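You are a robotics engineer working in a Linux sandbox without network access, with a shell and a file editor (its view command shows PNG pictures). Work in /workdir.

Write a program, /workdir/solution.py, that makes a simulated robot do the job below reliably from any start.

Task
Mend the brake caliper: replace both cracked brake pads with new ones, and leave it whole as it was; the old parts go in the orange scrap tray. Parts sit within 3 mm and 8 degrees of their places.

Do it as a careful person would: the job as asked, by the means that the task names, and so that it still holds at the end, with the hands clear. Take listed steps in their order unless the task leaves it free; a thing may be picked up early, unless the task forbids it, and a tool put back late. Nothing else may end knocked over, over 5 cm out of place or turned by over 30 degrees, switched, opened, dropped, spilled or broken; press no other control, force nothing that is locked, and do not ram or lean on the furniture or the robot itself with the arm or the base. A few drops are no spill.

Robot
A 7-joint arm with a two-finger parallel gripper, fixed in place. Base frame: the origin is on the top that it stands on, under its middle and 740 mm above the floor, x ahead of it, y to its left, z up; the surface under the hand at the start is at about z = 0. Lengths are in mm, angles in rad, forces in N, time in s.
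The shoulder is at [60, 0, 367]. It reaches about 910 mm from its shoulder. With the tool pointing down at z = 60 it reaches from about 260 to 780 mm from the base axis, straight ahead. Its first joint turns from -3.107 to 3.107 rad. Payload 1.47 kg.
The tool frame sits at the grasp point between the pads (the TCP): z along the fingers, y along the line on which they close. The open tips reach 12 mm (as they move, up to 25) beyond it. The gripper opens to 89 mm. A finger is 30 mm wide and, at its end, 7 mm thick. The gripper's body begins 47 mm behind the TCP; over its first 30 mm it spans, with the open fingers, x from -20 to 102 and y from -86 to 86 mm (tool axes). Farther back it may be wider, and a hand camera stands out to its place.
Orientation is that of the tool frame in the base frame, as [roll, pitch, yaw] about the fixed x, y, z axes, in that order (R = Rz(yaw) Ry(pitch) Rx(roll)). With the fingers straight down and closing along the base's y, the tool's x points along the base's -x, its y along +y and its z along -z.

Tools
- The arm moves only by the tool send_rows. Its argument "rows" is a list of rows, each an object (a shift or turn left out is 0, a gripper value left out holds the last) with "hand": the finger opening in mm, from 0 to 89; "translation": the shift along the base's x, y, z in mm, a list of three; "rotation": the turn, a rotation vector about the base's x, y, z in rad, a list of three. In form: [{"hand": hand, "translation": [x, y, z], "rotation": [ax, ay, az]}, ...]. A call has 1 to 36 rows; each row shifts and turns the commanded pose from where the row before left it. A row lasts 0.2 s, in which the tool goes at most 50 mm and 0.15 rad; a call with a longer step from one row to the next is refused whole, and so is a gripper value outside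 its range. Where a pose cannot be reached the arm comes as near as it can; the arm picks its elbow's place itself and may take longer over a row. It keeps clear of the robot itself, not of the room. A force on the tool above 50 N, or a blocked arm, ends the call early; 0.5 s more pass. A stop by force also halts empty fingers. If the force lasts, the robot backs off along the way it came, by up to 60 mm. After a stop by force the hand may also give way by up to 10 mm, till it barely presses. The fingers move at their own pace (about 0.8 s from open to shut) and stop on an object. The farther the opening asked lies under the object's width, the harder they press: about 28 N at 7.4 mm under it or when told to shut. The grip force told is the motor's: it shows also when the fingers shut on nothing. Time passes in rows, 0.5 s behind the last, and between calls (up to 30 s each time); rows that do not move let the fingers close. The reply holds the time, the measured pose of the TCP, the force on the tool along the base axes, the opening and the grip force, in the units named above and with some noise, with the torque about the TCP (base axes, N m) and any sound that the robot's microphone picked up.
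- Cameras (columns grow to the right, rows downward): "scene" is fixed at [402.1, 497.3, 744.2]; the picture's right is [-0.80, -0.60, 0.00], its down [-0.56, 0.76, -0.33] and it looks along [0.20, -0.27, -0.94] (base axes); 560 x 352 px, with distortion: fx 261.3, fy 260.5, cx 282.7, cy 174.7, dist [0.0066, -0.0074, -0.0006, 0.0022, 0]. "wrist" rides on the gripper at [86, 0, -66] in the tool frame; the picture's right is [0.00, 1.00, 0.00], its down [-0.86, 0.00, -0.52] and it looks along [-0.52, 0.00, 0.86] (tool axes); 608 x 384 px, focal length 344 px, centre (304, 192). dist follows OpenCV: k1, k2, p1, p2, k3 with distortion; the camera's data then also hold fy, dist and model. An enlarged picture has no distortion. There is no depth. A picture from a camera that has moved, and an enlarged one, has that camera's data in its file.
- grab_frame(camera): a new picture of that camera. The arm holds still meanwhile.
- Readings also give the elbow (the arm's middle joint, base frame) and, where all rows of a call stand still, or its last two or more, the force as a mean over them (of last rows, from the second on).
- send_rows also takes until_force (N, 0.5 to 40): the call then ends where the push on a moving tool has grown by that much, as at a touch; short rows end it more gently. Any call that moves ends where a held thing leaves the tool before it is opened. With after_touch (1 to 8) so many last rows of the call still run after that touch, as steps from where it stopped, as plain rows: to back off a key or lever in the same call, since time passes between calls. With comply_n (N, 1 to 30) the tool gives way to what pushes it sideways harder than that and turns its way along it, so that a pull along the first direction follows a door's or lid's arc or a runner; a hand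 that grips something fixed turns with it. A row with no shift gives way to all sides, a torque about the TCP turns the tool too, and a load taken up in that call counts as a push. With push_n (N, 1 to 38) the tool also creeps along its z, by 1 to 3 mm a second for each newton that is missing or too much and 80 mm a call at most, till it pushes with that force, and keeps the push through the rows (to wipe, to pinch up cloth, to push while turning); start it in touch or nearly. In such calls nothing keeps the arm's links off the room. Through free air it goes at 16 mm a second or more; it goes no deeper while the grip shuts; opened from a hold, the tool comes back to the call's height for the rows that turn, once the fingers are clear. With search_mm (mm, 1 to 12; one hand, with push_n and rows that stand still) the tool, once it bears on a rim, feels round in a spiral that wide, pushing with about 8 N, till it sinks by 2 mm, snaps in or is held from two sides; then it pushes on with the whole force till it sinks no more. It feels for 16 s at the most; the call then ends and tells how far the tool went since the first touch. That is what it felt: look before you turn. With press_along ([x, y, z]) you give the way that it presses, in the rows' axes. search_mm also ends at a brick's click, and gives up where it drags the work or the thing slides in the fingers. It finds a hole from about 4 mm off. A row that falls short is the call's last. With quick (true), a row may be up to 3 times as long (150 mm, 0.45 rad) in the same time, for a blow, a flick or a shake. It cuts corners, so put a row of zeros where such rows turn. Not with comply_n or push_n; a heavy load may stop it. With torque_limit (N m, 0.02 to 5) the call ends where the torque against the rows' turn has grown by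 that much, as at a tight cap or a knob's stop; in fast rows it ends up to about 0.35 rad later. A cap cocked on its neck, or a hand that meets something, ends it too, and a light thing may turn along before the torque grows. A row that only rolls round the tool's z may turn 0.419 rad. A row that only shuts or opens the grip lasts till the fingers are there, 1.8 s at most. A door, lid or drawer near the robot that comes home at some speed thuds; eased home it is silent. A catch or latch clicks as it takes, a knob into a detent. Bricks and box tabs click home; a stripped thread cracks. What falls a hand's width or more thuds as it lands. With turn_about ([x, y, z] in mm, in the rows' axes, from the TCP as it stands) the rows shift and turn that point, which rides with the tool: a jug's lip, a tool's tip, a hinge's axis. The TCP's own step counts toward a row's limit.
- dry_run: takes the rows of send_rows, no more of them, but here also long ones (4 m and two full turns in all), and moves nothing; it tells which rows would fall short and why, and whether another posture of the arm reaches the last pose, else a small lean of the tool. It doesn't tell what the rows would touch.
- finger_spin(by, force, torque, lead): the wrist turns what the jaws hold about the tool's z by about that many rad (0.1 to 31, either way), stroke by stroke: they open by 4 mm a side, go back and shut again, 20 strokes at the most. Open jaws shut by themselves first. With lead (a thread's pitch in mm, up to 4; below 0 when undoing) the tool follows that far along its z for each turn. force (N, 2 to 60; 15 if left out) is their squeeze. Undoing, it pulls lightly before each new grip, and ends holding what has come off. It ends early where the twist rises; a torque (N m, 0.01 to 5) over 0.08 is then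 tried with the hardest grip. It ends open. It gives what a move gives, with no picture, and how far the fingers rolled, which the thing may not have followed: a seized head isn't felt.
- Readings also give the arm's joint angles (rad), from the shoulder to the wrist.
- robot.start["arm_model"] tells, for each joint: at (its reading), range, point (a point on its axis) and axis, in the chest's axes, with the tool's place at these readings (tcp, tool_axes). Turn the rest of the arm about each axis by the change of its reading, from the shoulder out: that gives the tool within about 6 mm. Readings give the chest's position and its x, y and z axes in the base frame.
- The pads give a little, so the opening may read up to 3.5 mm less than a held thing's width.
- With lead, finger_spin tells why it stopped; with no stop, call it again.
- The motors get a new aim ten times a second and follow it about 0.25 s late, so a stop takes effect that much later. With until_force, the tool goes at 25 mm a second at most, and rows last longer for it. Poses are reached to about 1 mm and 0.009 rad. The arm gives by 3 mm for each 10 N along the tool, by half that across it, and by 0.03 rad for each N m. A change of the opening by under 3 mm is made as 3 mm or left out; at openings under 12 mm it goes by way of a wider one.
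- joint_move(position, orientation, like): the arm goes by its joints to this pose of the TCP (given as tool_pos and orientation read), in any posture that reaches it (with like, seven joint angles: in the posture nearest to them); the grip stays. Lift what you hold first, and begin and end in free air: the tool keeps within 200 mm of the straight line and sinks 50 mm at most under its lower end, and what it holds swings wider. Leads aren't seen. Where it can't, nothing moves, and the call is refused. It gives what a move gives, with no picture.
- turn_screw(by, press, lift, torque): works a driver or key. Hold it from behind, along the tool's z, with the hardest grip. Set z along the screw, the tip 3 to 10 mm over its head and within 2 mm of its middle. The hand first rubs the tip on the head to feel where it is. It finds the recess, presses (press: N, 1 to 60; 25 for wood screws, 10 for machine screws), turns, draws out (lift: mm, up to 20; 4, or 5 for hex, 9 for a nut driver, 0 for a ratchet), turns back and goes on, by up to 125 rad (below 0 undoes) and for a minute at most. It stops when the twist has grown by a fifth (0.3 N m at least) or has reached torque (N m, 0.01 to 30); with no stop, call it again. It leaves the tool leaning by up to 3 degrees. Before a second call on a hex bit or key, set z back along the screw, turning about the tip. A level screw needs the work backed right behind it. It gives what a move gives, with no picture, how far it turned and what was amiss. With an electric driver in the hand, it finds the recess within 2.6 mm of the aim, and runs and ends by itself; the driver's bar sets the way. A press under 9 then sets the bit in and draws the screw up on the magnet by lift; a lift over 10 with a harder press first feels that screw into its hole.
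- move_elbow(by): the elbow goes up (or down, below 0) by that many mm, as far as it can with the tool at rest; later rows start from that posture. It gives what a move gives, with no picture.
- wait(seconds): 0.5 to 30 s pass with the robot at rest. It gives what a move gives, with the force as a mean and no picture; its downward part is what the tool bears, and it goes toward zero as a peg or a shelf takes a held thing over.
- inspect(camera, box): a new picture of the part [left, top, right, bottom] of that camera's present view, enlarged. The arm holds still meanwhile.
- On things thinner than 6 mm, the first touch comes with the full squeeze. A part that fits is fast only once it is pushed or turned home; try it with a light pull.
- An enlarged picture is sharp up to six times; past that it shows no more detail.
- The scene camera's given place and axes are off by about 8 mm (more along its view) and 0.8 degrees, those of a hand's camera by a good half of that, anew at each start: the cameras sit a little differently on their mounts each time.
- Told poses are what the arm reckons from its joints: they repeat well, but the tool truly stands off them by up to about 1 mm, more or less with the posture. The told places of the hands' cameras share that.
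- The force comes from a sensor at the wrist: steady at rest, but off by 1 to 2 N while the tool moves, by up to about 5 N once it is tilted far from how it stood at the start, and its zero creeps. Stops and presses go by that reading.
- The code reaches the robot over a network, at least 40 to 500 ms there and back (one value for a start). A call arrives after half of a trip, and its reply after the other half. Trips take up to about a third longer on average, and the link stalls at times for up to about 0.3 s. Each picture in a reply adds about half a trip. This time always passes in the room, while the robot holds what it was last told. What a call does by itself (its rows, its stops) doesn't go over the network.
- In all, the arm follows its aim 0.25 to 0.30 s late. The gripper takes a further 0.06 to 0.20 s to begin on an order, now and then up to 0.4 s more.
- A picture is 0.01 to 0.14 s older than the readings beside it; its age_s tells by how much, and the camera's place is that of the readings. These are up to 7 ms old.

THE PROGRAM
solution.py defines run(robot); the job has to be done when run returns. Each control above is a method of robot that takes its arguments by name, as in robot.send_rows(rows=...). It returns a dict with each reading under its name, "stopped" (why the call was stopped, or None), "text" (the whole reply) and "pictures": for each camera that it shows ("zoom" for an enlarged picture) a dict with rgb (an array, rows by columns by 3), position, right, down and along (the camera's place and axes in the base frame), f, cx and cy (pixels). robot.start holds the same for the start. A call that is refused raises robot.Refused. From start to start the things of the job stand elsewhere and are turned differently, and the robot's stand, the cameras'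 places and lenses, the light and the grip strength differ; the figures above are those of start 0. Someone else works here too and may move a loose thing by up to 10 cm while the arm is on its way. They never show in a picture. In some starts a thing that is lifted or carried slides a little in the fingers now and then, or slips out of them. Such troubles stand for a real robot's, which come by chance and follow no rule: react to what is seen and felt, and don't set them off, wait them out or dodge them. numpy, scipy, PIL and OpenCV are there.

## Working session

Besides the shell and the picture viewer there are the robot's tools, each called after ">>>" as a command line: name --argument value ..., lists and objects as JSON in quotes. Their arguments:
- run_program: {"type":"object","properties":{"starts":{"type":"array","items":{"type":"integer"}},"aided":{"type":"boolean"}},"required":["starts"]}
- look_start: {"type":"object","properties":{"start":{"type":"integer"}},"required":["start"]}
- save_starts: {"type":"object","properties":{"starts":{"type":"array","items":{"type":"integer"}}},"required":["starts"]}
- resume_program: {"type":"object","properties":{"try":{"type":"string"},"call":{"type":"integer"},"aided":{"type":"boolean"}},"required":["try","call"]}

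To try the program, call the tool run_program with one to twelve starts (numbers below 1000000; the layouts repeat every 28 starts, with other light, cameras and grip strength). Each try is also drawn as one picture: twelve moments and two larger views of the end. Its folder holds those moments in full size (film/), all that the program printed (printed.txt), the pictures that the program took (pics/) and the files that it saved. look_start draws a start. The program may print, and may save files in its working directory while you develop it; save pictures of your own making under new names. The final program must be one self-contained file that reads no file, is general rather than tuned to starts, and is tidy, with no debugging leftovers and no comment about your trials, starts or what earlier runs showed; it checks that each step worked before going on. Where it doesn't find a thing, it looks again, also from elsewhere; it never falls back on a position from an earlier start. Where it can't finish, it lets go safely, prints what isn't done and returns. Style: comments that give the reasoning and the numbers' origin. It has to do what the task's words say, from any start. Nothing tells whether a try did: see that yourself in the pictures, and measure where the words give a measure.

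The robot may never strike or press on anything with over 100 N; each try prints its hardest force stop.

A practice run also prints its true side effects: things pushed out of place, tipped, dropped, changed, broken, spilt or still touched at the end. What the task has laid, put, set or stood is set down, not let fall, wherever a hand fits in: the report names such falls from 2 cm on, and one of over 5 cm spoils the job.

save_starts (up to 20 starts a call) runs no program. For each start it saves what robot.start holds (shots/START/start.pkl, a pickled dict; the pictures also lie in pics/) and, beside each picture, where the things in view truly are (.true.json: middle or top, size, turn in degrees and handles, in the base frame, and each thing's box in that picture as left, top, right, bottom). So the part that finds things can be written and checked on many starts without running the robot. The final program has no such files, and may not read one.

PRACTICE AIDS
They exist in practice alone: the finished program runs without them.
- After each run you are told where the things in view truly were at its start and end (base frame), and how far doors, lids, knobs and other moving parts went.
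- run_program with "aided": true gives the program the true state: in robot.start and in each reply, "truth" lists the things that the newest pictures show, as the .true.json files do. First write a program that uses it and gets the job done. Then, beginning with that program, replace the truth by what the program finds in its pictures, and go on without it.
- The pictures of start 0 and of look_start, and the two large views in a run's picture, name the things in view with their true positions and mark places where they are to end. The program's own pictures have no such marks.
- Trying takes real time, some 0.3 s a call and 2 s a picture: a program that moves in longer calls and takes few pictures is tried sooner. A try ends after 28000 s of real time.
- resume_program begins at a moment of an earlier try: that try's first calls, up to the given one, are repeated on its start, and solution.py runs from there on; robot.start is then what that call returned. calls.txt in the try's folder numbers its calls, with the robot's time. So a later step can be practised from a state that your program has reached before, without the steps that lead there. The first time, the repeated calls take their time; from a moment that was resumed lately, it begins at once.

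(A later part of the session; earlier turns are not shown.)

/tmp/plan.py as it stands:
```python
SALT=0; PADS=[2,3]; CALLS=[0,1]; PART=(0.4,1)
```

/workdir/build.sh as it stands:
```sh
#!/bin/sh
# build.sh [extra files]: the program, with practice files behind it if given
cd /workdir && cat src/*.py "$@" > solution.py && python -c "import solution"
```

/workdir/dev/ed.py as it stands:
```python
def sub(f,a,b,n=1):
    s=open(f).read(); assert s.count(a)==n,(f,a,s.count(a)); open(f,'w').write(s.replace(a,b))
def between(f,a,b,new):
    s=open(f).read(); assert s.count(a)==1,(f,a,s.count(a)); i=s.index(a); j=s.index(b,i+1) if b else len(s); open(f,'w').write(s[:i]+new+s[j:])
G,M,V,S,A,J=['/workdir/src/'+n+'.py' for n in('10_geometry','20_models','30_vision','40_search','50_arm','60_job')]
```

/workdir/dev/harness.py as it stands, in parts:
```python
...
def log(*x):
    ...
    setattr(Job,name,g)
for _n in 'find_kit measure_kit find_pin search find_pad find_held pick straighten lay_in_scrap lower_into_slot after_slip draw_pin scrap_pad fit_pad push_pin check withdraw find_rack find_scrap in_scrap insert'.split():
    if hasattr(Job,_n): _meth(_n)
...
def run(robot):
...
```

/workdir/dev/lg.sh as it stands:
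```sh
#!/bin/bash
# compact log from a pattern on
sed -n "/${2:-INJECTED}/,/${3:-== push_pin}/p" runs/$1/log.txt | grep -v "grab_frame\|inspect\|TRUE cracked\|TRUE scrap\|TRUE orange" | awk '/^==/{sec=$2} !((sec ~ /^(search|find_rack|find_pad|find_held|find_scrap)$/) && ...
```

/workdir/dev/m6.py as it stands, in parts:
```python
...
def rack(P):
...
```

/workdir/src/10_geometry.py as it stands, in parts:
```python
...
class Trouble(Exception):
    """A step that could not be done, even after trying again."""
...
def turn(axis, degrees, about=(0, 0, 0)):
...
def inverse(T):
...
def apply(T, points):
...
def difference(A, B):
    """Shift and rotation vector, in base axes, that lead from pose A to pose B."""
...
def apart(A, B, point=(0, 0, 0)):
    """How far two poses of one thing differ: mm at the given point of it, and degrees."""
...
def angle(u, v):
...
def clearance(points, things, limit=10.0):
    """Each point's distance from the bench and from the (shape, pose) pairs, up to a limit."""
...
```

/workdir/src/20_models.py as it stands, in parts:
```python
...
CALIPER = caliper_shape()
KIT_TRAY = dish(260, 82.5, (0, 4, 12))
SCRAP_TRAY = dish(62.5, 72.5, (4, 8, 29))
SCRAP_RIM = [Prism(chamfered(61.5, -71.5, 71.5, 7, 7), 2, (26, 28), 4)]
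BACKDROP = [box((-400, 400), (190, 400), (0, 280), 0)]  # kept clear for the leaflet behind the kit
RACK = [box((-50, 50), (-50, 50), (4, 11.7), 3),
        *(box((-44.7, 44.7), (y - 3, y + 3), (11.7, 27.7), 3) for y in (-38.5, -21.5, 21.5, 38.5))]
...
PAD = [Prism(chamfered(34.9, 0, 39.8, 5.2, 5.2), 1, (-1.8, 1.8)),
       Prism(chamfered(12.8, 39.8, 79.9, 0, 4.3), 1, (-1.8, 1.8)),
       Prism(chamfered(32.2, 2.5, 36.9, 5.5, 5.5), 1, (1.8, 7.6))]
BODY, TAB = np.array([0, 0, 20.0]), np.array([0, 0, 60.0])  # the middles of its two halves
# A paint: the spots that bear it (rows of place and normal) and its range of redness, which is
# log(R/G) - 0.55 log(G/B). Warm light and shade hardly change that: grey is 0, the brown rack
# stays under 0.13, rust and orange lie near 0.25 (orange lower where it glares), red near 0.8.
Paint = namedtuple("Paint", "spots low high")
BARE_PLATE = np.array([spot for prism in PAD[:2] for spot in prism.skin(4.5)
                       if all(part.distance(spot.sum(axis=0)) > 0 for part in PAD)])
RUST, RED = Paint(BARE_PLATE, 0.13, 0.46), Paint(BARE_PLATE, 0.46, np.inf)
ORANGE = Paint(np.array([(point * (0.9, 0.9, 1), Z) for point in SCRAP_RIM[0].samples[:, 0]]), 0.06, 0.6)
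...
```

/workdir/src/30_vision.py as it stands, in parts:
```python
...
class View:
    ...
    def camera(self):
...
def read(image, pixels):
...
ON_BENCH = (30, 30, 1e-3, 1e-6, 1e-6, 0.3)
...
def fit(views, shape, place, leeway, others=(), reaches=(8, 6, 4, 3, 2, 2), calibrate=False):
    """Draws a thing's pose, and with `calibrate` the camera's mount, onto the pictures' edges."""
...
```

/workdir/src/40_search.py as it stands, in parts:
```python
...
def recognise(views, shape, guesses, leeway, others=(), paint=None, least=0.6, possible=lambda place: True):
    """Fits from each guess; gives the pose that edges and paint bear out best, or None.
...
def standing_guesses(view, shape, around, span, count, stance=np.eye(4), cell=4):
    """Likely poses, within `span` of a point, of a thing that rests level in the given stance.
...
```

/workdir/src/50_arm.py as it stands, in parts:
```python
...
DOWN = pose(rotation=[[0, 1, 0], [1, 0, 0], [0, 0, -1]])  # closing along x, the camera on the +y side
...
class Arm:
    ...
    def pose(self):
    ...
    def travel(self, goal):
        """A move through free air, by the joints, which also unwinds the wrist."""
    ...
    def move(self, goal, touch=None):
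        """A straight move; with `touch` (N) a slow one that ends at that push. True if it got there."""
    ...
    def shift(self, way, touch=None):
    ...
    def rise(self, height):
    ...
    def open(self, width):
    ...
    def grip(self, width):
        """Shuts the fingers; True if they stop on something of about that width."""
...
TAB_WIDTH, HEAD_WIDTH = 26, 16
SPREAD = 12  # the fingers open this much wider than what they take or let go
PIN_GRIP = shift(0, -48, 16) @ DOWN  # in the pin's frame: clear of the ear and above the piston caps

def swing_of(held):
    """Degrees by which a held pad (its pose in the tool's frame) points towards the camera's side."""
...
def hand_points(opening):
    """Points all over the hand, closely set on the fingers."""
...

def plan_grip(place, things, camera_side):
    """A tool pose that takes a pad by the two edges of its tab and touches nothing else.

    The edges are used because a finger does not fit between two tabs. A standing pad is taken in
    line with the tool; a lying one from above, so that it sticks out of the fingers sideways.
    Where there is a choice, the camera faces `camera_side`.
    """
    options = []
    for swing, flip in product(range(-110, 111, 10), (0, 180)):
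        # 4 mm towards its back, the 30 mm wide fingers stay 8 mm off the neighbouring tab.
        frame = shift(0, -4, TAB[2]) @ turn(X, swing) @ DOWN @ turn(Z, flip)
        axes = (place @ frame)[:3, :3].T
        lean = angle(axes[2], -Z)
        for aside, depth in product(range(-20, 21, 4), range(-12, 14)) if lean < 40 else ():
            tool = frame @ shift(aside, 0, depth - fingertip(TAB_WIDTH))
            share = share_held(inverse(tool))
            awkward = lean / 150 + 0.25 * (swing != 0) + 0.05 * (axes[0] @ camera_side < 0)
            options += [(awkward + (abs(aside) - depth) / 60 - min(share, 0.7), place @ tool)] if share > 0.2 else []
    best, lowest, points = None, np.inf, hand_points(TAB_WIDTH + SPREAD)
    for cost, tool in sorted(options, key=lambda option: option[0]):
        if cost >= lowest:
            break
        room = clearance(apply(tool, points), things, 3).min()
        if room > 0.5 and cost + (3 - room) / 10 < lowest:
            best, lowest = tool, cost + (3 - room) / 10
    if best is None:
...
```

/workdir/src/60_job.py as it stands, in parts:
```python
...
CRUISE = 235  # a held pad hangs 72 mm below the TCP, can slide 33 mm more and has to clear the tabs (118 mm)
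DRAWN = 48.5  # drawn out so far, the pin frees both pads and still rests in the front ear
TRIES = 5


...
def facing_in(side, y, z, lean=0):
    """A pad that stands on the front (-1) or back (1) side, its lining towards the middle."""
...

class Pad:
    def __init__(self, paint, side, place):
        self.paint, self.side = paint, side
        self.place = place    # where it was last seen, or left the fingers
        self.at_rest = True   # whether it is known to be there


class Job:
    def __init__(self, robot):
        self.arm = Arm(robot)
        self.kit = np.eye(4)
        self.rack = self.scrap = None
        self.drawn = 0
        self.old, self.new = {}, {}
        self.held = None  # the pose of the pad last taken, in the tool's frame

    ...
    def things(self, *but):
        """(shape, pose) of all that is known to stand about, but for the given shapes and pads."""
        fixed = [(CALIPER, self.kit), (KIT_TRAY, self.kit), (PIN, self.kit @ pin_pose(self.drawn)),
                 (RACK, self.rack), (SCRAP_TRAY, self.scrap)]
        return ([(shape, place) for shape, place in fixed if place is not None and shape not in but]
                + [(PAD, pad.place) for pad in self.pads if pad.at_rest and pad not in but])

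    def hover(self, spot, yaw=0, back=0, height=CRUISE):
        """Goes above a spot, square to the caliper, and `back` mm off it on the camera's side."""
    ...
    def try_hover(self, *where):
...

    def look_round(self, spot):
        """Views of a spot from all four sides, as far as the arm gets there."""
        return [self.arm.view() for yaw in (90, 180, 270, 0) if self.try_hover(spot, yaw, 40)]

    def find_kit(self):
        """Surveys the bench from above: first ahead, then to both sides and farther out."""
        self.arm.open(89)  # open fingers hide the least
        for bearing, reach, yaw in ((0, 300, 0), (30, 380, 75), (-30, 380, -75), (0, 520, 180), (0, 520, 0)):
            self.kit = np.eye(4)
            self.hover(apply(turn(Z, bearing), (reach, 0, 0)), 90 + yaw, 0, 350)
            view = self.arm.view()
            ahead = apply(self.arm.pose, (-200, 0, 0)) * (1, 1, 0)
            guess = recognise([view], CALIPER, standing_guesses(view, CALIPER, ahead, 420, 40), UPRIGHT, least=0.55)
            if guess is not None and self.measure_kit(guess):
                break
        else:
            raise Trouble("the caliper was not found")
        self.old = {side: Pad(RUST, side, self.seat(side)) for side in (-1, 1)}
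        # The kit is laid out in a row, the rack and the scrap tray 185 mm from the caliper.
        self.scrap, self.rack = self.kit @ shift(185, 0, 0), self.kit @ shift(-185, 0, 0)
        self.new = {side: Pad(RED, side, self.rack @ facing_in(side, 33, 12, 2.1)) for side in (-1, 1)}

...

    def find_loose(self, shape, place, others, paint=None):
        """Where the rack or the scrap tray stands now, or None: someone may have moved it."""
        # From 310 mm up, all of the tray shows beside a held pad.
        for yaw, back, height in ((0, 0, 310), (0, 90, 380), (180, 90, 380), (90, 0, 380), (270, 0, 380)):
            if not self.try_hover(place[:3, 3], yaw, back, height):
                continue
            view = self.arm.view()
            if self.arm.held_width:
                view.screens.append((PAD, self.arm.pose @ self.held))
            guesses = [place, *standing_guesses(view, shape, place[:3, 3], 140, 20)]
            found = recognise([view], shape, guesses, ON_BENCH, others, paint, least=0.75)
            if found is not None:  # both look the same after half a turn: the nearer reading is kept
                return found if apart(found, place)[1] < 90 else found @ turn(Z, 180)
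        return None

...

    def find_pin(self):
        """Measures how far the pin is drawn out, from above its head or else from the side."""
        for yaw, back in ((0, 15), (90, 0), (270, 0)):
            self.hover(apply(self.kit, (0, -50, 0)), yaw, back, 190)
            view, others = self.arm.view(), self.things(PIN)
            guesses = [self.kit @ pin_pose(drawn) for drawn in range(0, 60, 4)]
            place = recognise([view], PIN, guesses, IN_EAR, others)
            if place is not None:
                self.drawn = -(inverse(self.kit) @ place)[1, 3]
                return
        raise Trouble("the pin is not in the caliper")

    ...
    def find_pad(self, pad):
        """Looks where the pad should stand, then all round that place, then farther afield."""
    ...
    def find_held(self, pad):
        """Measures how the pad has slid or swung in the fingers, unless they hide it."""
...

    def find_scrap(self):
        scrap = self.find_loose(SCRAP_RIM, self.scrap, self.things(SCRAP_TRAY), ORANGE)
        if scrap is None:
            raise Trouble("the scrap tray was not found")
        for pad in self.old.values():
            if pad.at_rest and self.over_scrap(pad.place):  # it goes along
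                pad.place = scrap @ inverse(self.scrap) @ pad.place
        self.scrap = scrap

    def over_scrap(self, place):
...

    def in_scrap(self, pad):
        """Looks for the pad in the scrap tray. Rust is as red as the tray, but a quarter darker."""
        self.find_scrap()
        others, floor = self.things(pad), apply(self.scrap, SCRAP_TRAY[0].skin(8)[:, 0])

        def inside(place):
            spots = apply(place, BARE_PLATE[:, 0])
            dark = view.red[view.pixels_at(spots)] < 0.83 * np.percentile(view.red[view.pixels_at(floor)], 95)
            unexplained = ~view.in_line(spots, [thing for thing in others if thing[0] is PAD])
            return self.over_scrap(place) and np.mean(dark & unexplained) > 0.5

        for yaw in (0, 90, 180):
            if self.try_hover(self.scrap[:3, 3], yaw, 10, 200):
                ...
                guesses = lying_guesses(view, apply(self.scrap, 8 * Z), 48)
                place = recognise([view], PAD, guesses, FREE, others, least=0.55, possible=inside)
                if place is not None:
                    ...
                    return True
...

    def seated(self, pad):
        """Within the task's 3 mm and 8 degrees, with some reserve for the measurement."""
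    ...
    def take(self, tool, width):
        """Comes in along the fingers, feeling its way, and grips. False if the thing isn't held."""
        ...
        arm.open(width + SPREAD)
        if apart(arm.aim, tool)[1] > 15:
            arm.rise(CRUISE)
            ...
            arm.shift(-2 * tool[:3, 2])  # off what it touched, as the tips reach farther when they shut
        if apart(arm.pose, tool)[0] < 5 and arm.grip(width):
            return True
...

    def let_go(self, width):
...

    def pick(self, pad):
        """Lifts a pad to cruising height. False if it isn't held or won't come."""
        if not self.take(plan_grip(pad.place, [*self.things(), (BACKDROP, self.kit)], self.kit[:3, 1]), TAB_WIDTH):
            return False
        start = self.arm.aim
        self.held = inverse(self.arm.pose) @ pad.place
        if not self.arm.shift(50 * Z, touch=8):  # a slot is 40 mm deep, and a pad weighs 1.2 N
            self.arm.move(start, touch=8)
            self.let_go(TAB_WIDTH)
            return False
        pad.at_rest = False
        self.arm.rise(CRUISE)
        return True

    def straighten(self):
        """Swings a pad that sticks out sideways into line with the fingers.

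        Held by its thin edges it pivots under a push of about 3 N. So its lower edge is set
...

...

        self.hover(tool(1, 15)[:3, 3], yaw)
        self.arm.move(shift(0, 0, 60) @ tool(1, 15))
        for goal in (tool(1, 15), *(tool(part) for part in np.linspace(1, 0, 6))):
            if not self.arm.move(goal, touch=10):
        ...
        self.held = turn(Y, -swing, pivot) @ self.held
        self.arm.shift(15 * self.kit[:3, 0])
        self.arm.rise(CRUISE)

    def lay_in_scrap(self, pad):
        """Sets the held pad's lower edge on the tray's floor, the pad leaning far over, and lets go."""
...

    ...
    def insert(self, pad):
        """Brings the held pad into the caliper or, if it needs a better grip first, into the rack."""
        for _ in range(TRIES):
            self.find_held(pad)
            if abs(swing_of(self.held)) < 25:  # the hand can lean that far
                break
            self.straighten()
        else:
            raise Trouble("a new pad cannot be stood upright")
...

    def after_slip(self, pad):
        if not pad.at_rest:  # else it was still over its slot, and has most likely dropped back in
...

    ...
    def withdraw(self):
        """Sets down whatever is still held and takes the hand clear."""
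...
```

```bash
cd /workdir && cp -r src /tmp/src_018 && cat > /tmp/e.py <<'E'
exec(open('dev/ed.py').read())
sub(M,'''# log(R/G) - 0.55 log(G/B). Warm light and shade hardly change that: grey is 0, the brown rack
# stays under 0.13, rust and orange lie near 0.25 (orange lower where it glares), red near 0.8.
''','''# log(R/G) - 0.55 log(G/B), as warm light hardly changes that. Grey is 0, the brown rack stays under
# 0.13, rust and orange lie near 0.25 and red near 0.9; glare lowers it and deep shade raises it.
''')
sub(M,'Paint(BARE_PLATE, 0.13, 0.46)','Paint(BARE_PLATE, 0.13, 0.56)')

sub(A,'def plan_grip(place, things, camera_side):','def plan_grip(place, things, camera_side, failed):')
sub(A,'''    line with the tool; a lying one from above, so that it sticks out of the fingers sideways.
    Where there is a choice, the camera faces `camera_side`.
''','''    line with the tool; a lying one from above, so that it sticks out of the fingers sideways,
    and best away from the camera. Where there is a choice, the camera faces `camera_side` and
    the grip differs from the `failed` ones. The costs only rank these wishes.
''')
sub(A,'''            awkward = lean / 150 + 0.25 * (swing != 0) + 0.05 * (axes[0] @ camera_side < 0)
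''','')
sub(A,'''        lean = angle(axes[2], -Z)
''','''        lean = angle(axes[2], -Z)
        awkward = lean / 150 + 0.25 * (swing != 0) + 0.5 * (swing > MOST_SWING) + 0.05 * (axes[0] @ camera_side < 0)
        awkward += 0.4 * sum(apart(place @ frame, tool)[1] < 25 for tool in failed)
''')
sub(A,'''PIN_GRIP =''','''MOST_SWING = 60  # to straighten a pad that points more to the camera, that would dip into the caliper
PIN_GRIP =''')

sub(J,'''        self.at_rest = True   # whether it is known to be there
''','''        self.at_rest = True   # whether it is known to be there
        self.failed = []      # (its place, the tool's pose) of grips that did not work
''')
sub(J,'''        self.kit = np.eye(4)
        self.rack = self.scrap = None
''','''        self.kit = np.eye(4)  # the caliper's frame
        self.tray = self.rack = self.scrap = None
''')
sub(J,'(KIT_TRAY, self.kit)','(KIT_TRAY, self.tray)')
sub(J,'''        return [self.arm.view() for yaw in (90, 180, 270, 0) if self.try_hover(spot, yaw, 40)]
''','''        return [self.view() for yaw in (90, 180, 270, 0) if self.try_hover(spot, yaw, 40)]
''')
sub(J,'''    def look_round(self''','''    def view(self):
        """A view of the bench, part of which a held pad may hide."""
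        view = self.arm.view()
        if self.arm.held_width:
            view.screens.append((PAD, self.arm.pose @ self.held))
        return view

    def look_round(self''')
sub(J,'''        self.scrap, self.rack = self.kit @ shift(185, 0, 0), self.kit @ shift(-185, 0, 0)
''','''        self.rack, self.tray, self.scrap = (self.kit @ shift(x, 0, 0) for x in (-185, 0, 185))
''')
sub(J,"# The kit is laid out in a row, the rack and the scrap tray 185 mm from the caliper.","# The kit lies in a row on one long tray. That tells where to look first for its other parts.")
between(J,'    def find_loose(','    def find_pin(','''    def find_loose(self, shape, place, others, paint=None, least=0.75):
        """Where a thing that stood at `place` stands now, or None: someone may have moved it."""
        # From 310 mm up, all of the scrap tray shows beside a held pad.
        for yaw, back, height in ((0, 0, 310), (0, 90, 380), (180, 90, 380), (90, 0, 380), (270, 0, 380)):
            if not self.try_hover(place[:3, 3], yaw, back, height):
                continue
            view = self.view()
            guesses = [place, *standing_guesses(view, shape, place[:3, 3], 140, 20)]
            found = recognise([view], shape, guesses, ON_BENCH, others, paint, least)
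            if found is not None:  # each looks the same after half a turn: the nearer reading is kept
                return found if apart(found, place)[1] < 90 else found @ turn(Z, 180)
        return None

    def move_along(self, before, after):
        """The pads in a thing that has been moved have gone with it. Gives the thing's new pose."""
        for pad in self.pads:
            if pad.at_rest and inside(before, pad.place):
                pad.place = after @ inverse(before) @ pad.place
        return after

    def find_caliper(self):
        """The first, closer measurement holds as long as a picture bears it out to 1 mm and degree."""
        self.hover(self.kit[:3, 3], 20)
        place = recognise([self.view()], CALIPER, [self.kit], ON_BENCH, self.things(CALIPER))
        if place is None or max(apart(place, self.kit)) > 1:
            place = self.find_loose(CALIPER, self.kit, (), least=0.6)
            if place is None:
                raise Trouble("the caliper was not found again")
            self.kit = self.move_along(self.kit, place)
            views, others = self.look_round(place[:3, 3]), self.things(CALIPER)
            self.kit = self.move_along(place, fit(views, CALIPER, place, ON_BENCH, others))

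    def find_rack(self):
        place = self.find_loose(RACK, self.rack, self.things(RACK))
        if place is not None:  # else a fallen pad may cover it, and the pads are searched for themselves
            self.rack = self.move_along(self.rack, place)

    def find_scrap(self):
        place = self.find_loose(SCRAP_RIM, self.scrap, self.things(SCRAP_TRAY), ORANGE)
        if place is None:
            raise Trouble("the scrap tray was not found")
        self.scrap = self.move_along(self.scrap, place)

''')
between(J,'''    def find_scrap(self):
        scrap =''','    def in_scrap(','')
sub(J,'''        def inside(place):''','''        def possible(place):''')
sub(J,'possible=inside','possible=possible')
sub(J,'return self.over_scrap(place) and','return inside(self.scrap, place) and')
sub(J,'''class Pad:''','''def inside(holder, place):
    """Whether a pad's body is within the caliper, the rack or the scrap tray, which are of a size."""
    return np.all(np.abs(apply(inverse(holder) @ place, BODY)[:2]) < (50, 60))


class Pad:''')
sub(J,'''from above its head or else from the side."""
''','''from above its head or else from the side."""
        self.find_caliper()
''')
between(J,'    def pick(','    def straighten(','''    def pick(self, pad):
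        """Lifts a pad to cruising height. False if it isn't held or won't come."""
        failed = [tool for place, tool in pad.failed if max(apart(place, pad.place)) < 3]
        tool = plan_grip(pad.place, [*self.things(), (BACKDROP, self.tray)], self.kit[:3, 1], failed)
        if self.take(tool, TAB_WIDTH):
            start = self.arm.aim
            self.held = inverse(self.arm.pose) @ pad.place
            if self.arm.shift(50 * Z, touch=8):  # a slot is 40 mm deep, and a pad weighs 1.2 N
                pad.at_rest = False
                self.arm.rise(CRUISE)
                return True
            self.arm.move(start, touch=8)
            self.let_go(TAB_WIDTH)
        pad.failed.append((pad.place, tool))
        return False

''')
sub(J,'''        self.arm.shift(15 * self.kit[:3, 0])
''','''        self.arm.shift(15 * self.kit[:3, 0], touch=10)
''')
between(J,'    def lay_in_scrap(','    def after_slip(','''    def lay_down(self, pad, spot):
        """Sets the held pad's lower edge on a spot, the pad leaning far over to its -y, and lets go."""
        swing = swing_of(self.held)
        yaw, swing = (180, -swing) if swing < -35 else (0, swing)
        lean = turn(X, np.clip(60 - swing, 0, 60))  # at 60 degrees the wrist still clears the bench
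        tool = spot @ shift(0, 0, 6) @ lean @ turn(Z, yaw) @ DOWN @ pose(-self.held[:3, 3])
        self.arm.travel(pose((*tool[:2, 3], CRUISE), spot[:3, :3]) @ turn(Z, yaw) @ DOWN)
        if not (self.arm.move(shift(0, 0, 130) @ tool) and self.arm.move(shift(0, 0, 30) @ tool, touch=6)):
            self.arm.rise(CRUISE)
            return False
        self.arm.move(shift(0, 0, -15) @ tool, touch=3)
        pad.place = self.arm.pose @ self.held
        self.let_go(TAB_WIDTH)
        return True

    def lay_in_scrap(self, pad):
        for _ in range(TRIES):
            self.find_held(pad)
            self.find_scrap()
            # The second pad's body comes to lie on the first one's tab, 40 mm on.
            if self.lay_down(pad, self.scrap @ shift(0, 35 - 20 * pad.side, 8)):
                return
        raise Trouble("the arm does not reach into the scrap tray")

    def lower_into_slot(self, pad, aside):
        """Lowers the held pad into the caliper or, if it needs a better grip first, into the rack."""
        seat = self.kit @ facing_in(pad.side, 10.2, 38)
        # Fingers that are as far apart as a tab is wide would catch the neighbour's tab too.
        neighbours = [(PAD, other.place) for other in self.pads if other.at_rest]
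        if clearance(apply(seat @ inverse(self.held), hand_points(TAB_WIDTH)), neighbours).min() < 1.5:
            self.find_rack()
            seat = self.rack @ facing_in(pad.side, 33, 12)
        tool = seat @ shift(0, aside, 0) @ inverse(self.held)
        self.arm.travel(shift(0, 0, CRUISE - tool[2, 3]) @ tool)
        self.arm.move(shift(0, 0, 88) @ tool)  # its lower edge is now just above a neighbour's tab
        touched = not self.arm.move(shift(0, 0, -6) @ tool, touch=5)
        # A slot is at least 16 mm deep: with 10 mm left the pad is in it, and has slid in the grip.
        if touched and self.arm.pose[2, 3] - tool[2, 3] < 10:
            pad.place, pad.at_rest = seat, True
            self.let_go(TAB_WIDTH)
            return True
        self.arm.shift(50 * Z, touch=15)
        return False

    def insert(self, pad):
        """Brings the held pad to its slot; where it catches, looks again and tries beside that."""
        asides = iter((0, 1, -1, 2, -2, 3, -3))
        for _ in range(2 * TRIES):
            self.find_caliper()
            self.find_held(pad)
            swing = swing_of(self.held)
            if swing > MOST_SWING:  # from the free bench before the kit, it can be taken the other way round
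                if self.lay_down(pad, self.tray @ shift(120, -128, 0) @ turn(Z, 90)):
                    return
            elif abs(swing) > 25:  # the hand can lean no farther
                self.straighten()
            elif self.lower_into_slot(pad, next(asides, 0)):
                return
        raise Trouble("a new pad does not go into its slot")

''')
sub(J,'''        for _ in range(TRIES):
            self.find_pad(pad)
            try:
                if self.pick(pad):
                    self.lay_in''','''        for _ in range(TRIES):
            self.find_caliper()
            self.find_pad(pad)
            try:
                if self.pick(pad):
                    self.lay_in''')
sub(J,'''        for _ in range(TRIES):
            if not self.seated(pad):
                self.find_rack()
''','''        for _ in range(2 * TRIES):  # a fallen pad takes up to three grips, and the last round only looks
            if inside(self.kit, pad.place):
                self.find_caliper()
            else:
                self.find_rack()
''')
E
python3 /tmp/e.py && sed -i "s/in_scrap insert'/in_scrap insert find_caliper lay_down'/" dev/harness.py && sed -i 's/|find_scrap)/|find_scrap|find_caliper)/' dev/lg.sh && ./build.sh dev/harness.py dev/inject.py /tmp/plan.py; grep -n "def withdraw" -A 10 src/60_job.py
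```

```text
461:    def withdraw(self):
462-        """Sets down whatever is still held and takes the hand clear."""
463-        with suppress(Slipped):
464-            if self.arm.held_width:
465-                self.arm.shift((30 - self.arm.aim[2, 3]) * Z, touch=4)
466-                self.let_go(self.arm.held_width)
467-        self.arm.rise(CRUISE + 50)
468-
469-
470-def run(robot):
471-    job = Job(robot)
```

```bash
cd /workdir && cat > /tmp/e.py <<'E'
exec(open('dev/ed.py').read())
between(J,'    def withdraw(','def run(','''    def withdraw(self):
        """Lays a pad that is still held on the bench, or else on what is below it, and takes the hand clear."""
        mishaps = (Slipped, Trouble, self.arm.robot.Refused)
        with suppress(*mishaps):
            for pad in self.pads:
                if self.arm.held_width and not pad.at_rest:
                    self.lay_down(pad, self.tray @ SPARE_PLACE)
        with suppress(*mishaps):
            if self.arm.held_width:
                self.arm.shift((30 - self.arm.aim[2, 3]) * Z, touch=4)
                self.let_go(self.arm.held_width)
        self.arm.rise(CRUISE + 50)


''')
sub(J,'''            if swing > MOST_SWING:  # from the free bench before the kit, it can be taken the other way round
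                if self.lay_down(pad, self.tray @ shift(120, -128, 0) @ turn(Z, 90)):
''','''            if swing > MOST_SWING:  # laid on the open bench, it can be taken the other way round
                if self.lay_down(pad, self.tray @ SPARE_PLACE):
''')
sub(J,'''TRIES = 5
''','''SPARE_PLACE = shift(120, -128, 0) @ turn(Z, 90)  # a pad laid here is 10 mm before the kit's tray
TRIES = 5
''')
sub(J,'''        self.arm.travel(pose((*tool[:2, 3], CRUISE), spot''','''        self.arm.rise(CRUISE)
        self.arm.travel(pose((*tool[:2, 3], CRUISE), spot''')
E
python3 /tmp/e.py && ./build.sh dev/harness.py dev/inject.py /tmp/plan.py
```

```text
(no output)
```

>>> run_program --starts '[21,38,32,33]' --aided true

```text
start 21: the program ran to its end; ended at 280 s after 188 calls; force stops 0; side effects: none; picture: runs/019_start21/film.png
truly, at the start (base frame, mm): new brake pad middle [235.0, 201.0, 52.0], turned 0.0 degrees; new brake pad middle [235.0, 259.0, 52.0], turned 180.0 degrees; pad pin middle [420.0, 222.0, 90.0], turned 0.0 degrees; cracked brake pad middle [420.0, 223.0, 78.0], turned 0.0 degrees; cracked brake pad middle [420.0, 237.0, 78.0], turned 180.0 degrees; scrap top [605.0, 230.0, 8.0], turned 0.0 degrees; brake caliper middle [420.0, 230.0, 51.0], turned 0.0 degrees; grey job tray middle [420.0, 230.0, 6.0], turned 0.0 degrees; pad rack middle [235.0, 230.0, 16.0], turned 0.0 degrees; leaflet middle [415.0, 455.0, 133.0], turned -7.0 degrees; orange scrap tray middle [605.0, 230.0, 17.0], turned 0.0 degrees
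truly, at the end (base frame, mm): new brake pad middle [420.0, 223.0, 78.0], turned 0.0 degrees; new brake pad middle [242.0, 209.0, 27.0], turned -179.0 degrees; pad pin middle [420.0, 173.0, 88.0], turned 0.0 degrees; cracked brake pad middle [607.0, 249.0, 13.0], turned 0.0 degrees; cracked brake pad middle [606.0, 203.0, 17.0], turned 179.0 degrees; scrap top [605.0, 230.0, 8.0], turned 0.0 degrees; pad rack middle [235.0, 228.0, 16.0], turned 0.0 degrees; leaflet middle [415.0, 455.0, 133.0], turned -7.0 degrees; brake caliper middle [420.0, 230.0, 51.0], turned 0.0 degrees; grey job tray middle [420.0, 230.0, 6.0], turned 0.0 degrees; yellow cloth middle [8.0, 316.0, 23.0], its own corners [[-89.0, 282.0, 1.0], [9.0, 366.0, 1.0], [121.0, 286.0, 1.0], [87.0, 313.0, 19.0]], 18% lying open
Stopped: it found no way there; nothing moved. Not done: fit the back new pad; push the pin home; check the caliper.

start 38: the program ran to its end; ended at 491 s after 316 calls; force stops 0; side effects: none; picture: runs/019_start38/film.png
truly, at the start (base frame, mm): new brake pad middle [185.0, 201.0, 52.0], turned 0.0 degrees; new brake pad middle [185.0, 259.0, 52.0], turned 180.0 degrees; pad pin middle [370.0, 222.0, 90.0], turned 0.0 degrees; cracked brake pad middle [370.0, 223.0, 78.0], turned 0.0 degrees; cracked brake pad middle [370.0, 237.0, 78.0], turned 180.0 degrees; scrap top [555.0, 230.0, 8.0], turned 0.0 degrees; leaflet middle [412.0, 463.0, 133.0], turned -6.0 degrees; brake caliper middle [370.0, 230.0, 51.0], turned 0.0 degrees; grey job tray middle [370.0, 230.0, 6.0], turned 0.0 degrees; pad rack middle [185.0, 230.0, 16.0], turned 0.0 degrees; orange scrap tray middle [555.0, 230.0, 17.0], turned 0.0 degrees
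truly, at the end (base frame, mm): new brake pad middle [370.0, 223.0, 78.0], turned 0.0 degrees; new brake pad middle [184.0, 212.0, 34.0], turned 180.0 degrees; pad pin middle [370.0, 172.0, 87.0], turned 0.0 degrees; cracked brake pad middle [555.0, 251.0, 13.0], turned 0.0 degrees; cracked brake pad middle [556.0, 205.0, 17.0], turned -180.0 degrees; scrap top [555.0, 230.0, 8.0], turned 0.0 degrees; pad rack middle [185.0, 231.0, 16.0], turned 0.0 degrees; brake caliper middle [370.0, 230.0, 51.0], turned 0.0 degrees; grey job tray middle [370.0, 230.0, 6.0], turned 0.0 degrees; yellow cloth middle [-42.0, 316.0, 23.0], its own corners [[-139.0, 282.0, 1.0], [-41.0, 366.0, 1.0], [71.0, 286.0, 1.0], [37.0, 313.0, 19.0]], 18% lying open; leaflet middle [412.0, 463.0, 133.0], turned -6.0 degrees
Stopped: a new pad could not be seated. Not done: fit the back new pad; push the pin home; check the caliper.

start 32: the program ran to its end; ended at 312 s after 232 calls; force stops 0; side effects: none; picture: runs/019_start32/film.png
truly, at the start (base frame, mm): new brake pad middle [235.0, 201.0, 52.0], turned 0.0 degrees; new brake pad middle [235.0, 259.0, 52.0], turned 180.0 degrees; pad pin middle [420.0, 222.0, 90.0], turned 0.0 degrees; cracked brake pad middle [420.0, 223.0, 78.0], turned 0.0 degrees; cracked brake pad middle [420.0, 237.0, 78.0], turned 180.0 degrees; scrap top [605.0, 230.0, 8.0], turned 0.0 degrees; leaflet middle [429.0, 505.0, 133.0], turned 7.0 degrees; brake caliper middle [420.0, 230.0, 51.0], turned 0.0 degrees; grey job tray middle [420.0, 230.0, 6.0], turned 0.0 degrees; pad rack middle [235.0, 230.0, 16.0], turned 0.0 degrees; orange scrap tray middle [605.0, 230.0, 17.0], turned 0.0 degrees
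truly, at the end (base frame, mm): new brake pad middle [420.0, 223.0, 78.0], turned 0.0 degrees; new brake pad middle [420.0, 237.0, 78.0], turned -180.0 degrees; pad pin middle [420.0, 222.0, 90.0], turned 0.0 degrees; cracked brake pad middle [605.0, 251.0, 13.0], turned -1.0 degrees; cracked brake pad middle [606.0, 202.0, 17.0], turned 180.0 degrees; scrap top [605.0, 230.0, 8.0], turned 0.0 degrees; brake caliper middle [420.0, 230.0, 51.0], turned 0.0 degrees; grey job tray middle [420.0, 230.0, 6.0], turned 0.0 degrees; leaflet middle [429.0, 505.0, 133.0], turned 7.0 degrees; pad rack middle [235.0, 230.0, 16.0], turned 0.0 degrees; orange scrap tray middle [605.0, 230.0, 17.0], turned 0.0 degrees
Done: both pads are replaced, the pin is home and the cracked pads are in the scrap tray.

start 33: the program ran to its end; ended at 353 s after 235 calls; force stops 0; side effects: none; picture: runs/019_start33/film.png
truly, at the start (base frame, mm): new brake pad middle [235.0, 201.0, 52.0], turned 0.0 degrees; new brake pad middle [235.0, 259.0, 52.0], turned 180.0 degrees; pad pin middle [420.0, 222.0, 90.0], turned 0.0 degrees; cracked brake pad middle [420.0, 223.0, 78.0], turned 0.0 degrees; cracked brake pad middle [420.0, 237.0, 78.0], turned 180.0 degrees; scrap top [605.0, 230.0, 8.0], turned 0.0 degrees; brake caliper middle [420.0, 230.0, 51.0], turned 0.0 degrees; grey job tray middle [420.0, 230.0, 6.0], turned 0.0 degrees; pad rack middle [235.0, 230.0, 16.0], turned 0.0 degrees; orange scrap tray middle [605.0, 230.0, 17.0], turned 0.0 degrees
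truly, at the end (base frame, mm): new brake pad middle [421.0, 223.0, 78.0], turned 0.0 degrees; new brake pad middle [420.0, 237.0, 78.0], turned -180.0 degrees; pad pin middle [420.0, 222.0, 90.0], turned 0.0 degrees; cracked brake pad middle [607.0, 251.0, 13.0], turned 0.0 degrees; cracked brake pad middle [607.0, 202.0, 17.0], turned 180.0 degrees; scrap top [605.0, 230.0, 8.0], turned 0.0 degrees; brake caliper middle [420.0, 230.0, 51.0], turned 0.0 degrees; grey job tray middle [420.0, 230.0, 6.0], turned 0.0 degrees; pad rack middle [235.0, 229.0, 16.0], turned 0.0 degrees; orange scrap tray middle [605.0, 230.0, 17.0], turned 0.0 degrees; leaflet middle [523.0, 516.0, 133.0], turned -12.0 degrees
Done: both pads are replaced, the pin is home and the cracked pads are in the scrap tray.
```

```bash
cd /workdir && python3 dev/sum.py 019; dev/lg.sh 019_start21 | head -24; echo ------; dev/lg.sh 019_start38 | grep -v "TRUE new  \[0\|TRUE new  \[-0"| head -60
```

```text
019_start21 Stopped: it found no way there; nothing moved 280 {'slip': 1, 'search': 1, 'pick': 1, 'held': -1, 'pin': -2, 'push': -1, 'refused': 1} kit80 meas69 cali71 pad-- held82 scra83 rack78 sear84
019_start32 Done 312 {'slip': 1, 'pick': 1, 'push': 1} kit76 meas68 cali74 pad67 held81 scra73 rack86
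019_start33 Done 353 {'pick': 1, 'push': 2} kit79 meas72 cali70 pad63 held75 scra88 rack87
019_start38 Stopped: a new pad could not be seated 490 {'slip': 1, 'search': 1, 'pick': 9, 'held': -1, 'pin': -2, 'push': -1} kit75 meas71 cali79 pad-- held77 scra75 rack79 sear80
INJECTED
162  [-185.2 34.2 124.5 2.4 0.2 0.1] F [-0.1 0.2 -0.2] op 0.0 T8
TRUE new  [-178.1 -21.3 27.] -179.0 90
TRUE pad rack [-185.2 -2.3 16.] 0.0 0
== after_slip
163  [-184.8 34 235.4 2.6 0 0.] F [0.1 0.2 -0.1] op 0.0
164  [-184.9 33.8 234.9 2.5 0.1 0.] F [-0.1 0 0.] op 38.1
== find_rack
> RACK [-185 -1.6 0 0 0 0.2] e0.78 c1.00 0.5s
== find_pad
> PAD None 0.0s
== search
> PAD [-178.9 18.4 30.7 -0.9 127.4 -126.9] [-178.5 -21.6 27.5] e0.84 c0.98 0.9s
== pick
> plan_grip ('[-178.2 -53.6 47 30.3 0.4 0.4]', 'tip in pad', '[0 4.2 59.9]', 60) 0.6s
184  [-185 71.6 234.9 0 0.2 -0.2] F [-0.1 0.2 -0.1] op 38.1
185 joint_move REFUSED it found no way there; nothing moved
== withdraw
186  [-185.4 70.9 284.9 0 0.1 -0.2] F [-0.1 0.2 -0.3] op 38.1
------
INJECTED
163  [-184.7 34.8 200.5 2.4 -0.2 -0.1] F [-0.3 0.4 0.3] op 0.0
TRUE new  [-185.9 -18 34.] 180.0 62
TRUE pad rack [-184.9 1 16.] 0.0 0
== after_slip
164  [-184.9 34.3 234.6 2.4 -0.2 -0.1] F [0 0 0.3] op 0.0
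165  [-184.8 34.4 234.9 2.4 -0.2 -0.1] F [0.1 -0.1 0.2] op 38.0
== find_rack
> RACK [-185.9 1 0 0 0 -0.1] e0.79 c1.00 0.5s
== find_pad
> PAD None 0.0s
== search
> PAD [-186.7 18.9 18.7 0.4 -93.2 153.4] [-186.7 -17.9 34.5] e0.80 c0.99 0.9s
== pick
> plan_grip ('[-186.6 -33.1 63.8 2.6 0.5 -0.3]', 'tip in pad', '[0 4.8 54.9]', 60) 0.2s
185  [-184.5 71.9 234.9 -0.1 -0.2 -0.1] F [0.1 -0.3 0.2] op 38.0
186  [-186.7 -34.8 155 2.6 0.7 -0.6] F [0.1 0.7 0.1] op 38.0
187  [-185.5 -34.7 97.6 2.4 0.6 -0.6] F [0.2 0.2 0.2] op 38.0 T5
188  [-186 -33.5 73.7 2.5 0.7 -0.6] F [0.2 0.2 0.6] op 38.0 T5
189  [-186.2 -33.6 75.2 2.5 0.6 -0.6] F [0.2 0.1 0.5] op 38.0
190  [-186.1 -33.4 75.3 2.5 0.7 -0.6] F [0.2 0.3 0.6] op 38.0
191  [-186.6 -34.7 115.8 2.4 0.4 -0.5] F [-0.1 0.1 -0.1] op 38.0
== find_rack
> RACK [-185.8 1.1 0 0 0 -0.1] e0.91 c1.00 0.6s
== find_pad
> PAD [-186.3 19.4 19.4 0.4 -92.9 153.6] [-186.3 -17.4 35.3] e0.93 c0.99 0.0s
== pick
> plan_grip ('[-186.2 -32.4 64.7 0.7 -3.7 179.7]', 'tip in pad', '[0 4.8 54.9]', -60) 0.2s
199  [-186.7 12.7 200.3 0 0 0.] F [0.2 0.1 0.5] op 38.0
200  [-186.4 12 234.8 0.1 0 0.] F [0 0.1 0.2] op 38.0
201 joint [-186.1 -33.6 235 0.8 -3.8 179.7] F [0 0.5 0.2] op 38.0
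202  [-186.1 -33.6 154.6 0.8 -3.6 179.8] F [-0.2 0 0.1] op 38.0
203  [-185.4 -34.2 98.8 0.8 -3.8 179.7] F [0.1 0 0.3] op 38.0 T5
204  [-185.8 -32.2 74 0.7 -3.8 179.7] F [-0.2 0.1 0.1] op 38.0 T5
205  [-185.9 -32.4 75.1 0.8 -4 179.8] F [0.3 0.1 0.3] op 38.0
206  [-185.8 -32.5 75.2 0.8 -4 179.7] F [0.2 0.1 0.3] op 38.0
207  [-185.7 -32.9 115.2 0.6 -3.8 179.7] F [0.2 0.6 0.2] op 38.0
== find_rack
> RACK [-186.1 1.1 0 0 0 -0.1] e0.88 c1.00 0.6s
== find_pad
> PAD [-186.5 19.4 19.6 0.4 -92.7 153.7] [-186.6 -17.4 35.6] e0.93 c0.99 0.0s
== pick
> plan_grip ('[-186.5 -37.6 60.3 32.2 0.3 -0.4]', 'tip in pad', '[0 2.6 48.6]', 30) 0.2s
215  [-186.2 12.9 200.1 0.2 0.2 -0.1] F [0.1 0.5 0.5] op 38.0
216  [-186.3 12.6 235.2 0.3 0.1 -0.1] F [0.3 0.1 0.7] op 38.0
217 joint [-186.7 -56.2 235 32.4 0.5 -0.4] F [0.6 0.7 -1.] op 38.0
218  [-186.7 -55.7 179.6 32.4 0.5 -0.5] F [1 0.5 -0.8] op 38.0
219  [-186.6 -55.9 160.1 32.4 0.4 -0.5] F [0.9 0.5 -0.8] op 38.0 T5
220  [-186.5 -55.8 160.3 32.4 0.4 -0.5] F [0.8 0.4 -0.9] op 38.0
221  [-186.3 -56.3 200.1 32.4 0.4 -0.4] F [0.8 0.3 -0.7] op 38.0
== find_rack
> RACK [-185.9 1.1 0 0 0 -0.1] e0.89 c1.00 0.6s
== find_pad
> PAD [-186.5 19.6 19.7 0.4 -92.5 153.9] [-186.5 -17.2 35.8] e0.93 c0.99 0.0s
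== pick
> plan_grip ('[-186.4 -37.3 60.6 0.5 -49.5 172.7]', 'tip in pad', '[0 2.6 48.6]', -30) 0.2s
229  [-185.7 13.3 200.5 0.2 -0.1 0.3] F [-0.1 0.3 0.1] op 38.0
230  [-186.2 13.1 235.2 0.3 -0.2 0.3] F [0.1 0.3 0.7] op 38.0
231 joint [-186.3 -56.2 234.8 0.1 -49.6 172.6] F [0.7 0.5 -0.9] op 38.0
232  [-185.7 -55.7 155.1 0.6 -50 172.4] F [0.9 0.8 -0.7] op 38.0
```

```bash
cd /workdir && sed -n 184,190p runs/019_start38/calls.txt | cut -c1-250; cat > /tmp/probe.py <<'E'

def run(robot):
    arm=Arm(robot); kit=shift(370,230,0)
    def dry(goals,full=False):
        rows=[];a=arm.aim
        for g in goals:
            w,s=difference(a,g); a=g; rows.append({'translation':w.tolist(),'rotation':s.tolist()})
        r=robot.dry_run(rows=rows)
        if full: print({k:v for k,v in r.items() if k!='pictures'})
        return r
    t=kit@shift(-186.6,-33,63.8)@turn(X,2.6)@DOWN
    dry([shift(0,0,150)@t,t],True)
    t=kit@shift(-186.6,-33,100)@turn(X,2.6)@DOWN
    dry([shift(0,0,150)@t,t],True)
    for yaw in (0,180):
      for lean in (-30,-15,15):
        t=kit@shift(-186.6,-33,50)@turn(X,lean)@turn(Z,yaw)@DOWN
        print(yaw,lean,dry([shift(0,0,150)@t,t])['text'][:330])
E
./build.sh /tmp/probe.py
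```

```text
184 268.5 s joint_move
185 269.7 s wait
186 269.8 s grab_frame
187 274.6 s send_rows
188 276.0 s send_rows
189 279.7 s send_rows
190 282.0 s send_rows
```

>>> resume_program --try "019_start38" --call 185

```text
start 38: the program ran to its end; ended at 271 s after 8 calls; force stops 0; side effects: none; picture: runs/020_start38/film.png
truly, at the start (base frame, mm): new brake pad middle [185.0, 201.0, 52.0], turned 0.0 degrees; new brake pad middle [185.0, 259.0, 52.0], turned 180.0 degrees; pad pin middle [370.0, 222.0, 90.0], turned 0.0 degrees; cracked brake pad middle [370.0, 223.0, 78.0], turned 0.0 degrees; cracked brake pad middle [370.0, 237.0, 78.0], turned 180.0 degrees; scrap top [555.0, 230.0, 8.0], turned 0.0 degrees; leaflet middle [412.0, 463.0, 133.0], turned -6.0 degrees; brake caliper middle [370.0, 230.0, 51.0], turned 0.0 degrees; grey job tray middle [370.0, 230.0, 6.0], turned 0.0 degrees; pad rack middle [185.0, 230.0, 16.0], turned 0.0 degrees; orange scrap tray middle [555.0, 230.0, 17.0], turned 0.0 degrees
truly, at the end (base frame, mm): new brake pad middle [370.0, 223.0, 78.0], turned 0.0 degrees; new brake pad middle [184.0, 212.0, 34.0], turned 180.0 degrees; pad pin middle [370.0, 172.0, 87.0], turned 0.0 degrees; cracked brake pad middle [555.0, 251.0, 13.0], turned 0.0 degrees; cracked brake pad middle [556.0, 205.0, 17.0], turned -180.0 degrees; scrap top [555.0, 230.0, 8.0], turned 0.0 degrees; pad rack middle [185.0, 231.0, 16.0], turned 0.0 degrees; brake caliper middle [370.0, 230.0, 51.0], turned 0.0 degrees; grey job tray middle [370.0, 230.0, 6.0], turned 0.0 degrees; yellow cloth middle [-42.0, 316.0, 23.0], its own corners [[-139.0, 282.0, 1.0], [-41.0, 366.0, 1.0], [71.0, 286.0, 1.0], [37.0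, 313.0, 19.0]], 18% lying open; leaflet middle [412.0, 463.0, 133.0], turned -6.0 degrees; orange scrap tray middle [555.0, 230.0, 17.0], turned 0.0 degrees
{'stopped': None, 'text': "would fall short: row 2 (row 2: the arm would meet the robot's body; short by 16.0 mm and 0.0 rad; no clear posture reaches the last pose from here; it does with the tool turned by [0.0, 0.262, 0.017] rad about the base axes)", 'would fall short': "row 2 (row 2: the arm would meet the robot's body; short by 16.0 mm and 0.0 rad; no clear posture reaches the last pose from here; it does with the tool turned by [0.0, 0.262, 0.017] rad about the base axes)"}
{'stopped': None, 'text': 'every row is in reach', 'every row is in reach': ''}
0 -30 would fall short: row 2 (row 2: the arm would meet the robot's body; short by 30.0 mm and 0.0 rad; no clear posture reaches the last pose from here; it does with the tool turned by [0.0, 0.227, -0.122] rad about the base axes)
0 -15 would fall short: row 2 (row 2: the arm would meet the robot's body; short by 27.0 mm and 0.0 rad; no clear posture reaches the last pose from here; it does with the tool turned by [0.0, 0.506, -0.14] rad about the base axes)
0 15 would fall short: row 2 (row 2: the arm would meet the robot's body; short by 27.0 mm and 0.0 rad; no clear posture reaches the last pose from here; it does with the tool turned by [0.0, 0.506, 0.14] rad about the base axes)
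180 -30 would fall short: row 2 (row 2: the arm would meet the robot's body; short by 30.0 mm and 0.0 rad; no clear posture reaches the last pose from here; it does with the tool turned by [-0.192, 0.157, -0.087] rad about the base axes)
180 -15 would fall short: row 2 (row 2: the arm would meet the robot's body; short by 27.0 mm and 0.0 rad; no clear posture reaches the last pose from here; it does with the tool turned by [-0.367, 0.349, -0.105] rad about the base axes)
180 15 would fall short: row 2 (row 2: the arm would meet the robot's body; short by 138.0 mm and 0.0 rad; no clear posture reaches the last pose from here; it does with the tool turned by [-0.367, 0.349, 0.087] rad about the base axes)
```

```bash
cd /workdir && cat > /tmp/e.py <<'E'
exec(open('dev/ed.py').read())
sub(J,'''    def view(self):
        """A view of the bench''','''    def hover_for(self, tool):
        """Goes above a tool pose, upright but turned like it. False if the arm can't get there."""
        closing = (inverse(self.kit) @ tool)[:3, 1]
        return self.try_hover(tool[:3, 3], np.degrees(np.arctan2(closing[1], closing[0])))

    def view(self):
        """A view of the bench''')
between(J,'''        if apart(arm.aim, tool)[1] > 15:''','''        if apart(arm.pose, tool)[0] < 5''','''        above = shift(0, 0, max(0, 155 - before[2, 3])) @ before  # from this height the tips clear all tabs
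        turned = apart(arm.aim, tool)[1] < 15 or self.hover_for(before)
        if not (turned and arm.move(above) and arm.move(before, touch=5)):
            return False
        if not arm.move(tool, touch=5):
            arm.shift(-2 * tool[:3, 2])  # off what it touched, as the tips reach farther when they shut
''')
sub(J,'''        self.hover(tool(1, 15)[:3, 3], yaw)
        self.arm.move(shift(0, 0, 60) @ tool(1, 15))
''','''        if not (self.hover_for(tool(1, 15)) and self.arm.move(shift(0, 0, 60) @ tool(1, 15))):
            return
''')
sub(J,'''        self.arm.rise(CRUISE)
        self.arm.travel(pose((*tool[:2, 3], CRUISE), spot[:3, :3]) @ turn(Z, yaw) @ DOWN)
        if not (self.arm.move(shift(0, 0, 130) @ tool) and self.arm.move(shift(0, 0, 30) @ tool, touch=6)):
            self.arm.rise(CRUISE)
            return False
''','''        if not (self.hover_for(tool) and self.arm.move(shift(0, 0, 130) @ tool)
                and self.arm.move(shift(0, 0, 30) @ tool, touch=6)):
            return False
''')
sub(J,'''        self.arm.travel(shift(0, 0, CRUISE - tool[2, 3]) @ tool)
        self.arm.move(shift(0, 0, 88) @ tool)  # its lower edge is now just above a neighbour's tab
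''','''        if not (self.hover_for(tool) and self.arm.move(shift(0, 0, 88) @ tool)):  # 8 mm above a neighbour's tab
            return False
''')
E
python3 /tmp/e.py && ./build.sh dev/harness.py; dev/lg.sh 019_start33 "== draw_pin" | grep -n -A14 "== pick" | grep -v "TRUE" | grep -B7 -A5 "stopped" | head -40; dev/lg.sh 019_start33 "== push_pin" "== check"
```

```text
83-122  [-185.1 -12.5 200 -0.1 -0.1 0.2] F [0.2 -0.3 -0.1] op 38.4
84-123  [-185.6 -33.9 154.9 -1.8 0.2 0.] F [-0.3 -0.2 0.] op 38.4
85-124  [-184.6 -33.8 117.4 -1.8 0.2 0.] F [0.1 -0.4 -0.3] op 38.4 T5
86-125  [-184.9 -35 82.5 -1.8 0.2 0.] F [0.1 -0.1 -0.1] op 38.4 T5
87-126  [-184.8 -35.1 82.5 -1.8 0.2 0.] F [0.1 -0.4 -0.1] op 25.9
88-INJECTED
89-127  [-185.2 -34.5 109 -1.8 0.2 0.] F [0.3 -0.2 -0.4] op 25.9 T8
91-128  [-185.2 -34.6 108.1 -1.7 0.2 0.] F [0 0.4 -0.2] op 25.9 T8 stopped in row 3: the force on the
94-129  [-185.1 -34.6 109.3 -2.1 -0.1 0.] F [0.1 -0.3 -0.1] op 38.4
--
102:== pick
103-> plan_grip ('[-184.9 -33.8 83 0 -4.6 -179.9]', 'tip in pad', '[0 -4 46.9]', 0) 0.2s
104-138  [-185.2 -12.4 199.6 0 0 0.] F [0.2 -0.2 -0.3] op 38.4
== push_pin
== find_pin
== find_caliper
> CALIPER [0 0 0 0 0 -0.2] e0.85 c1.00 0.1s
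> PIN [1.1 -49.4 87.9 3.8 0 -0.3] e0.77 c1.00 0.4s
TRUE pad pin [-0.3 -58.9 90.] 0.0 91
TRUE pad pin [-0.5 -7.9 90.] 0.0 91
TRUE pad pin [-0.5 -7.9 90.] 0.0 90
== find_pin
== find_caliper
> CALIPER [0.1 0 0 0 0 -0.2] e0.87 c1.00 0.1s
> PIN [-0.9 0.3 89.8 0 0 0.8] e0.70 c1.00 0.4s
== check
```

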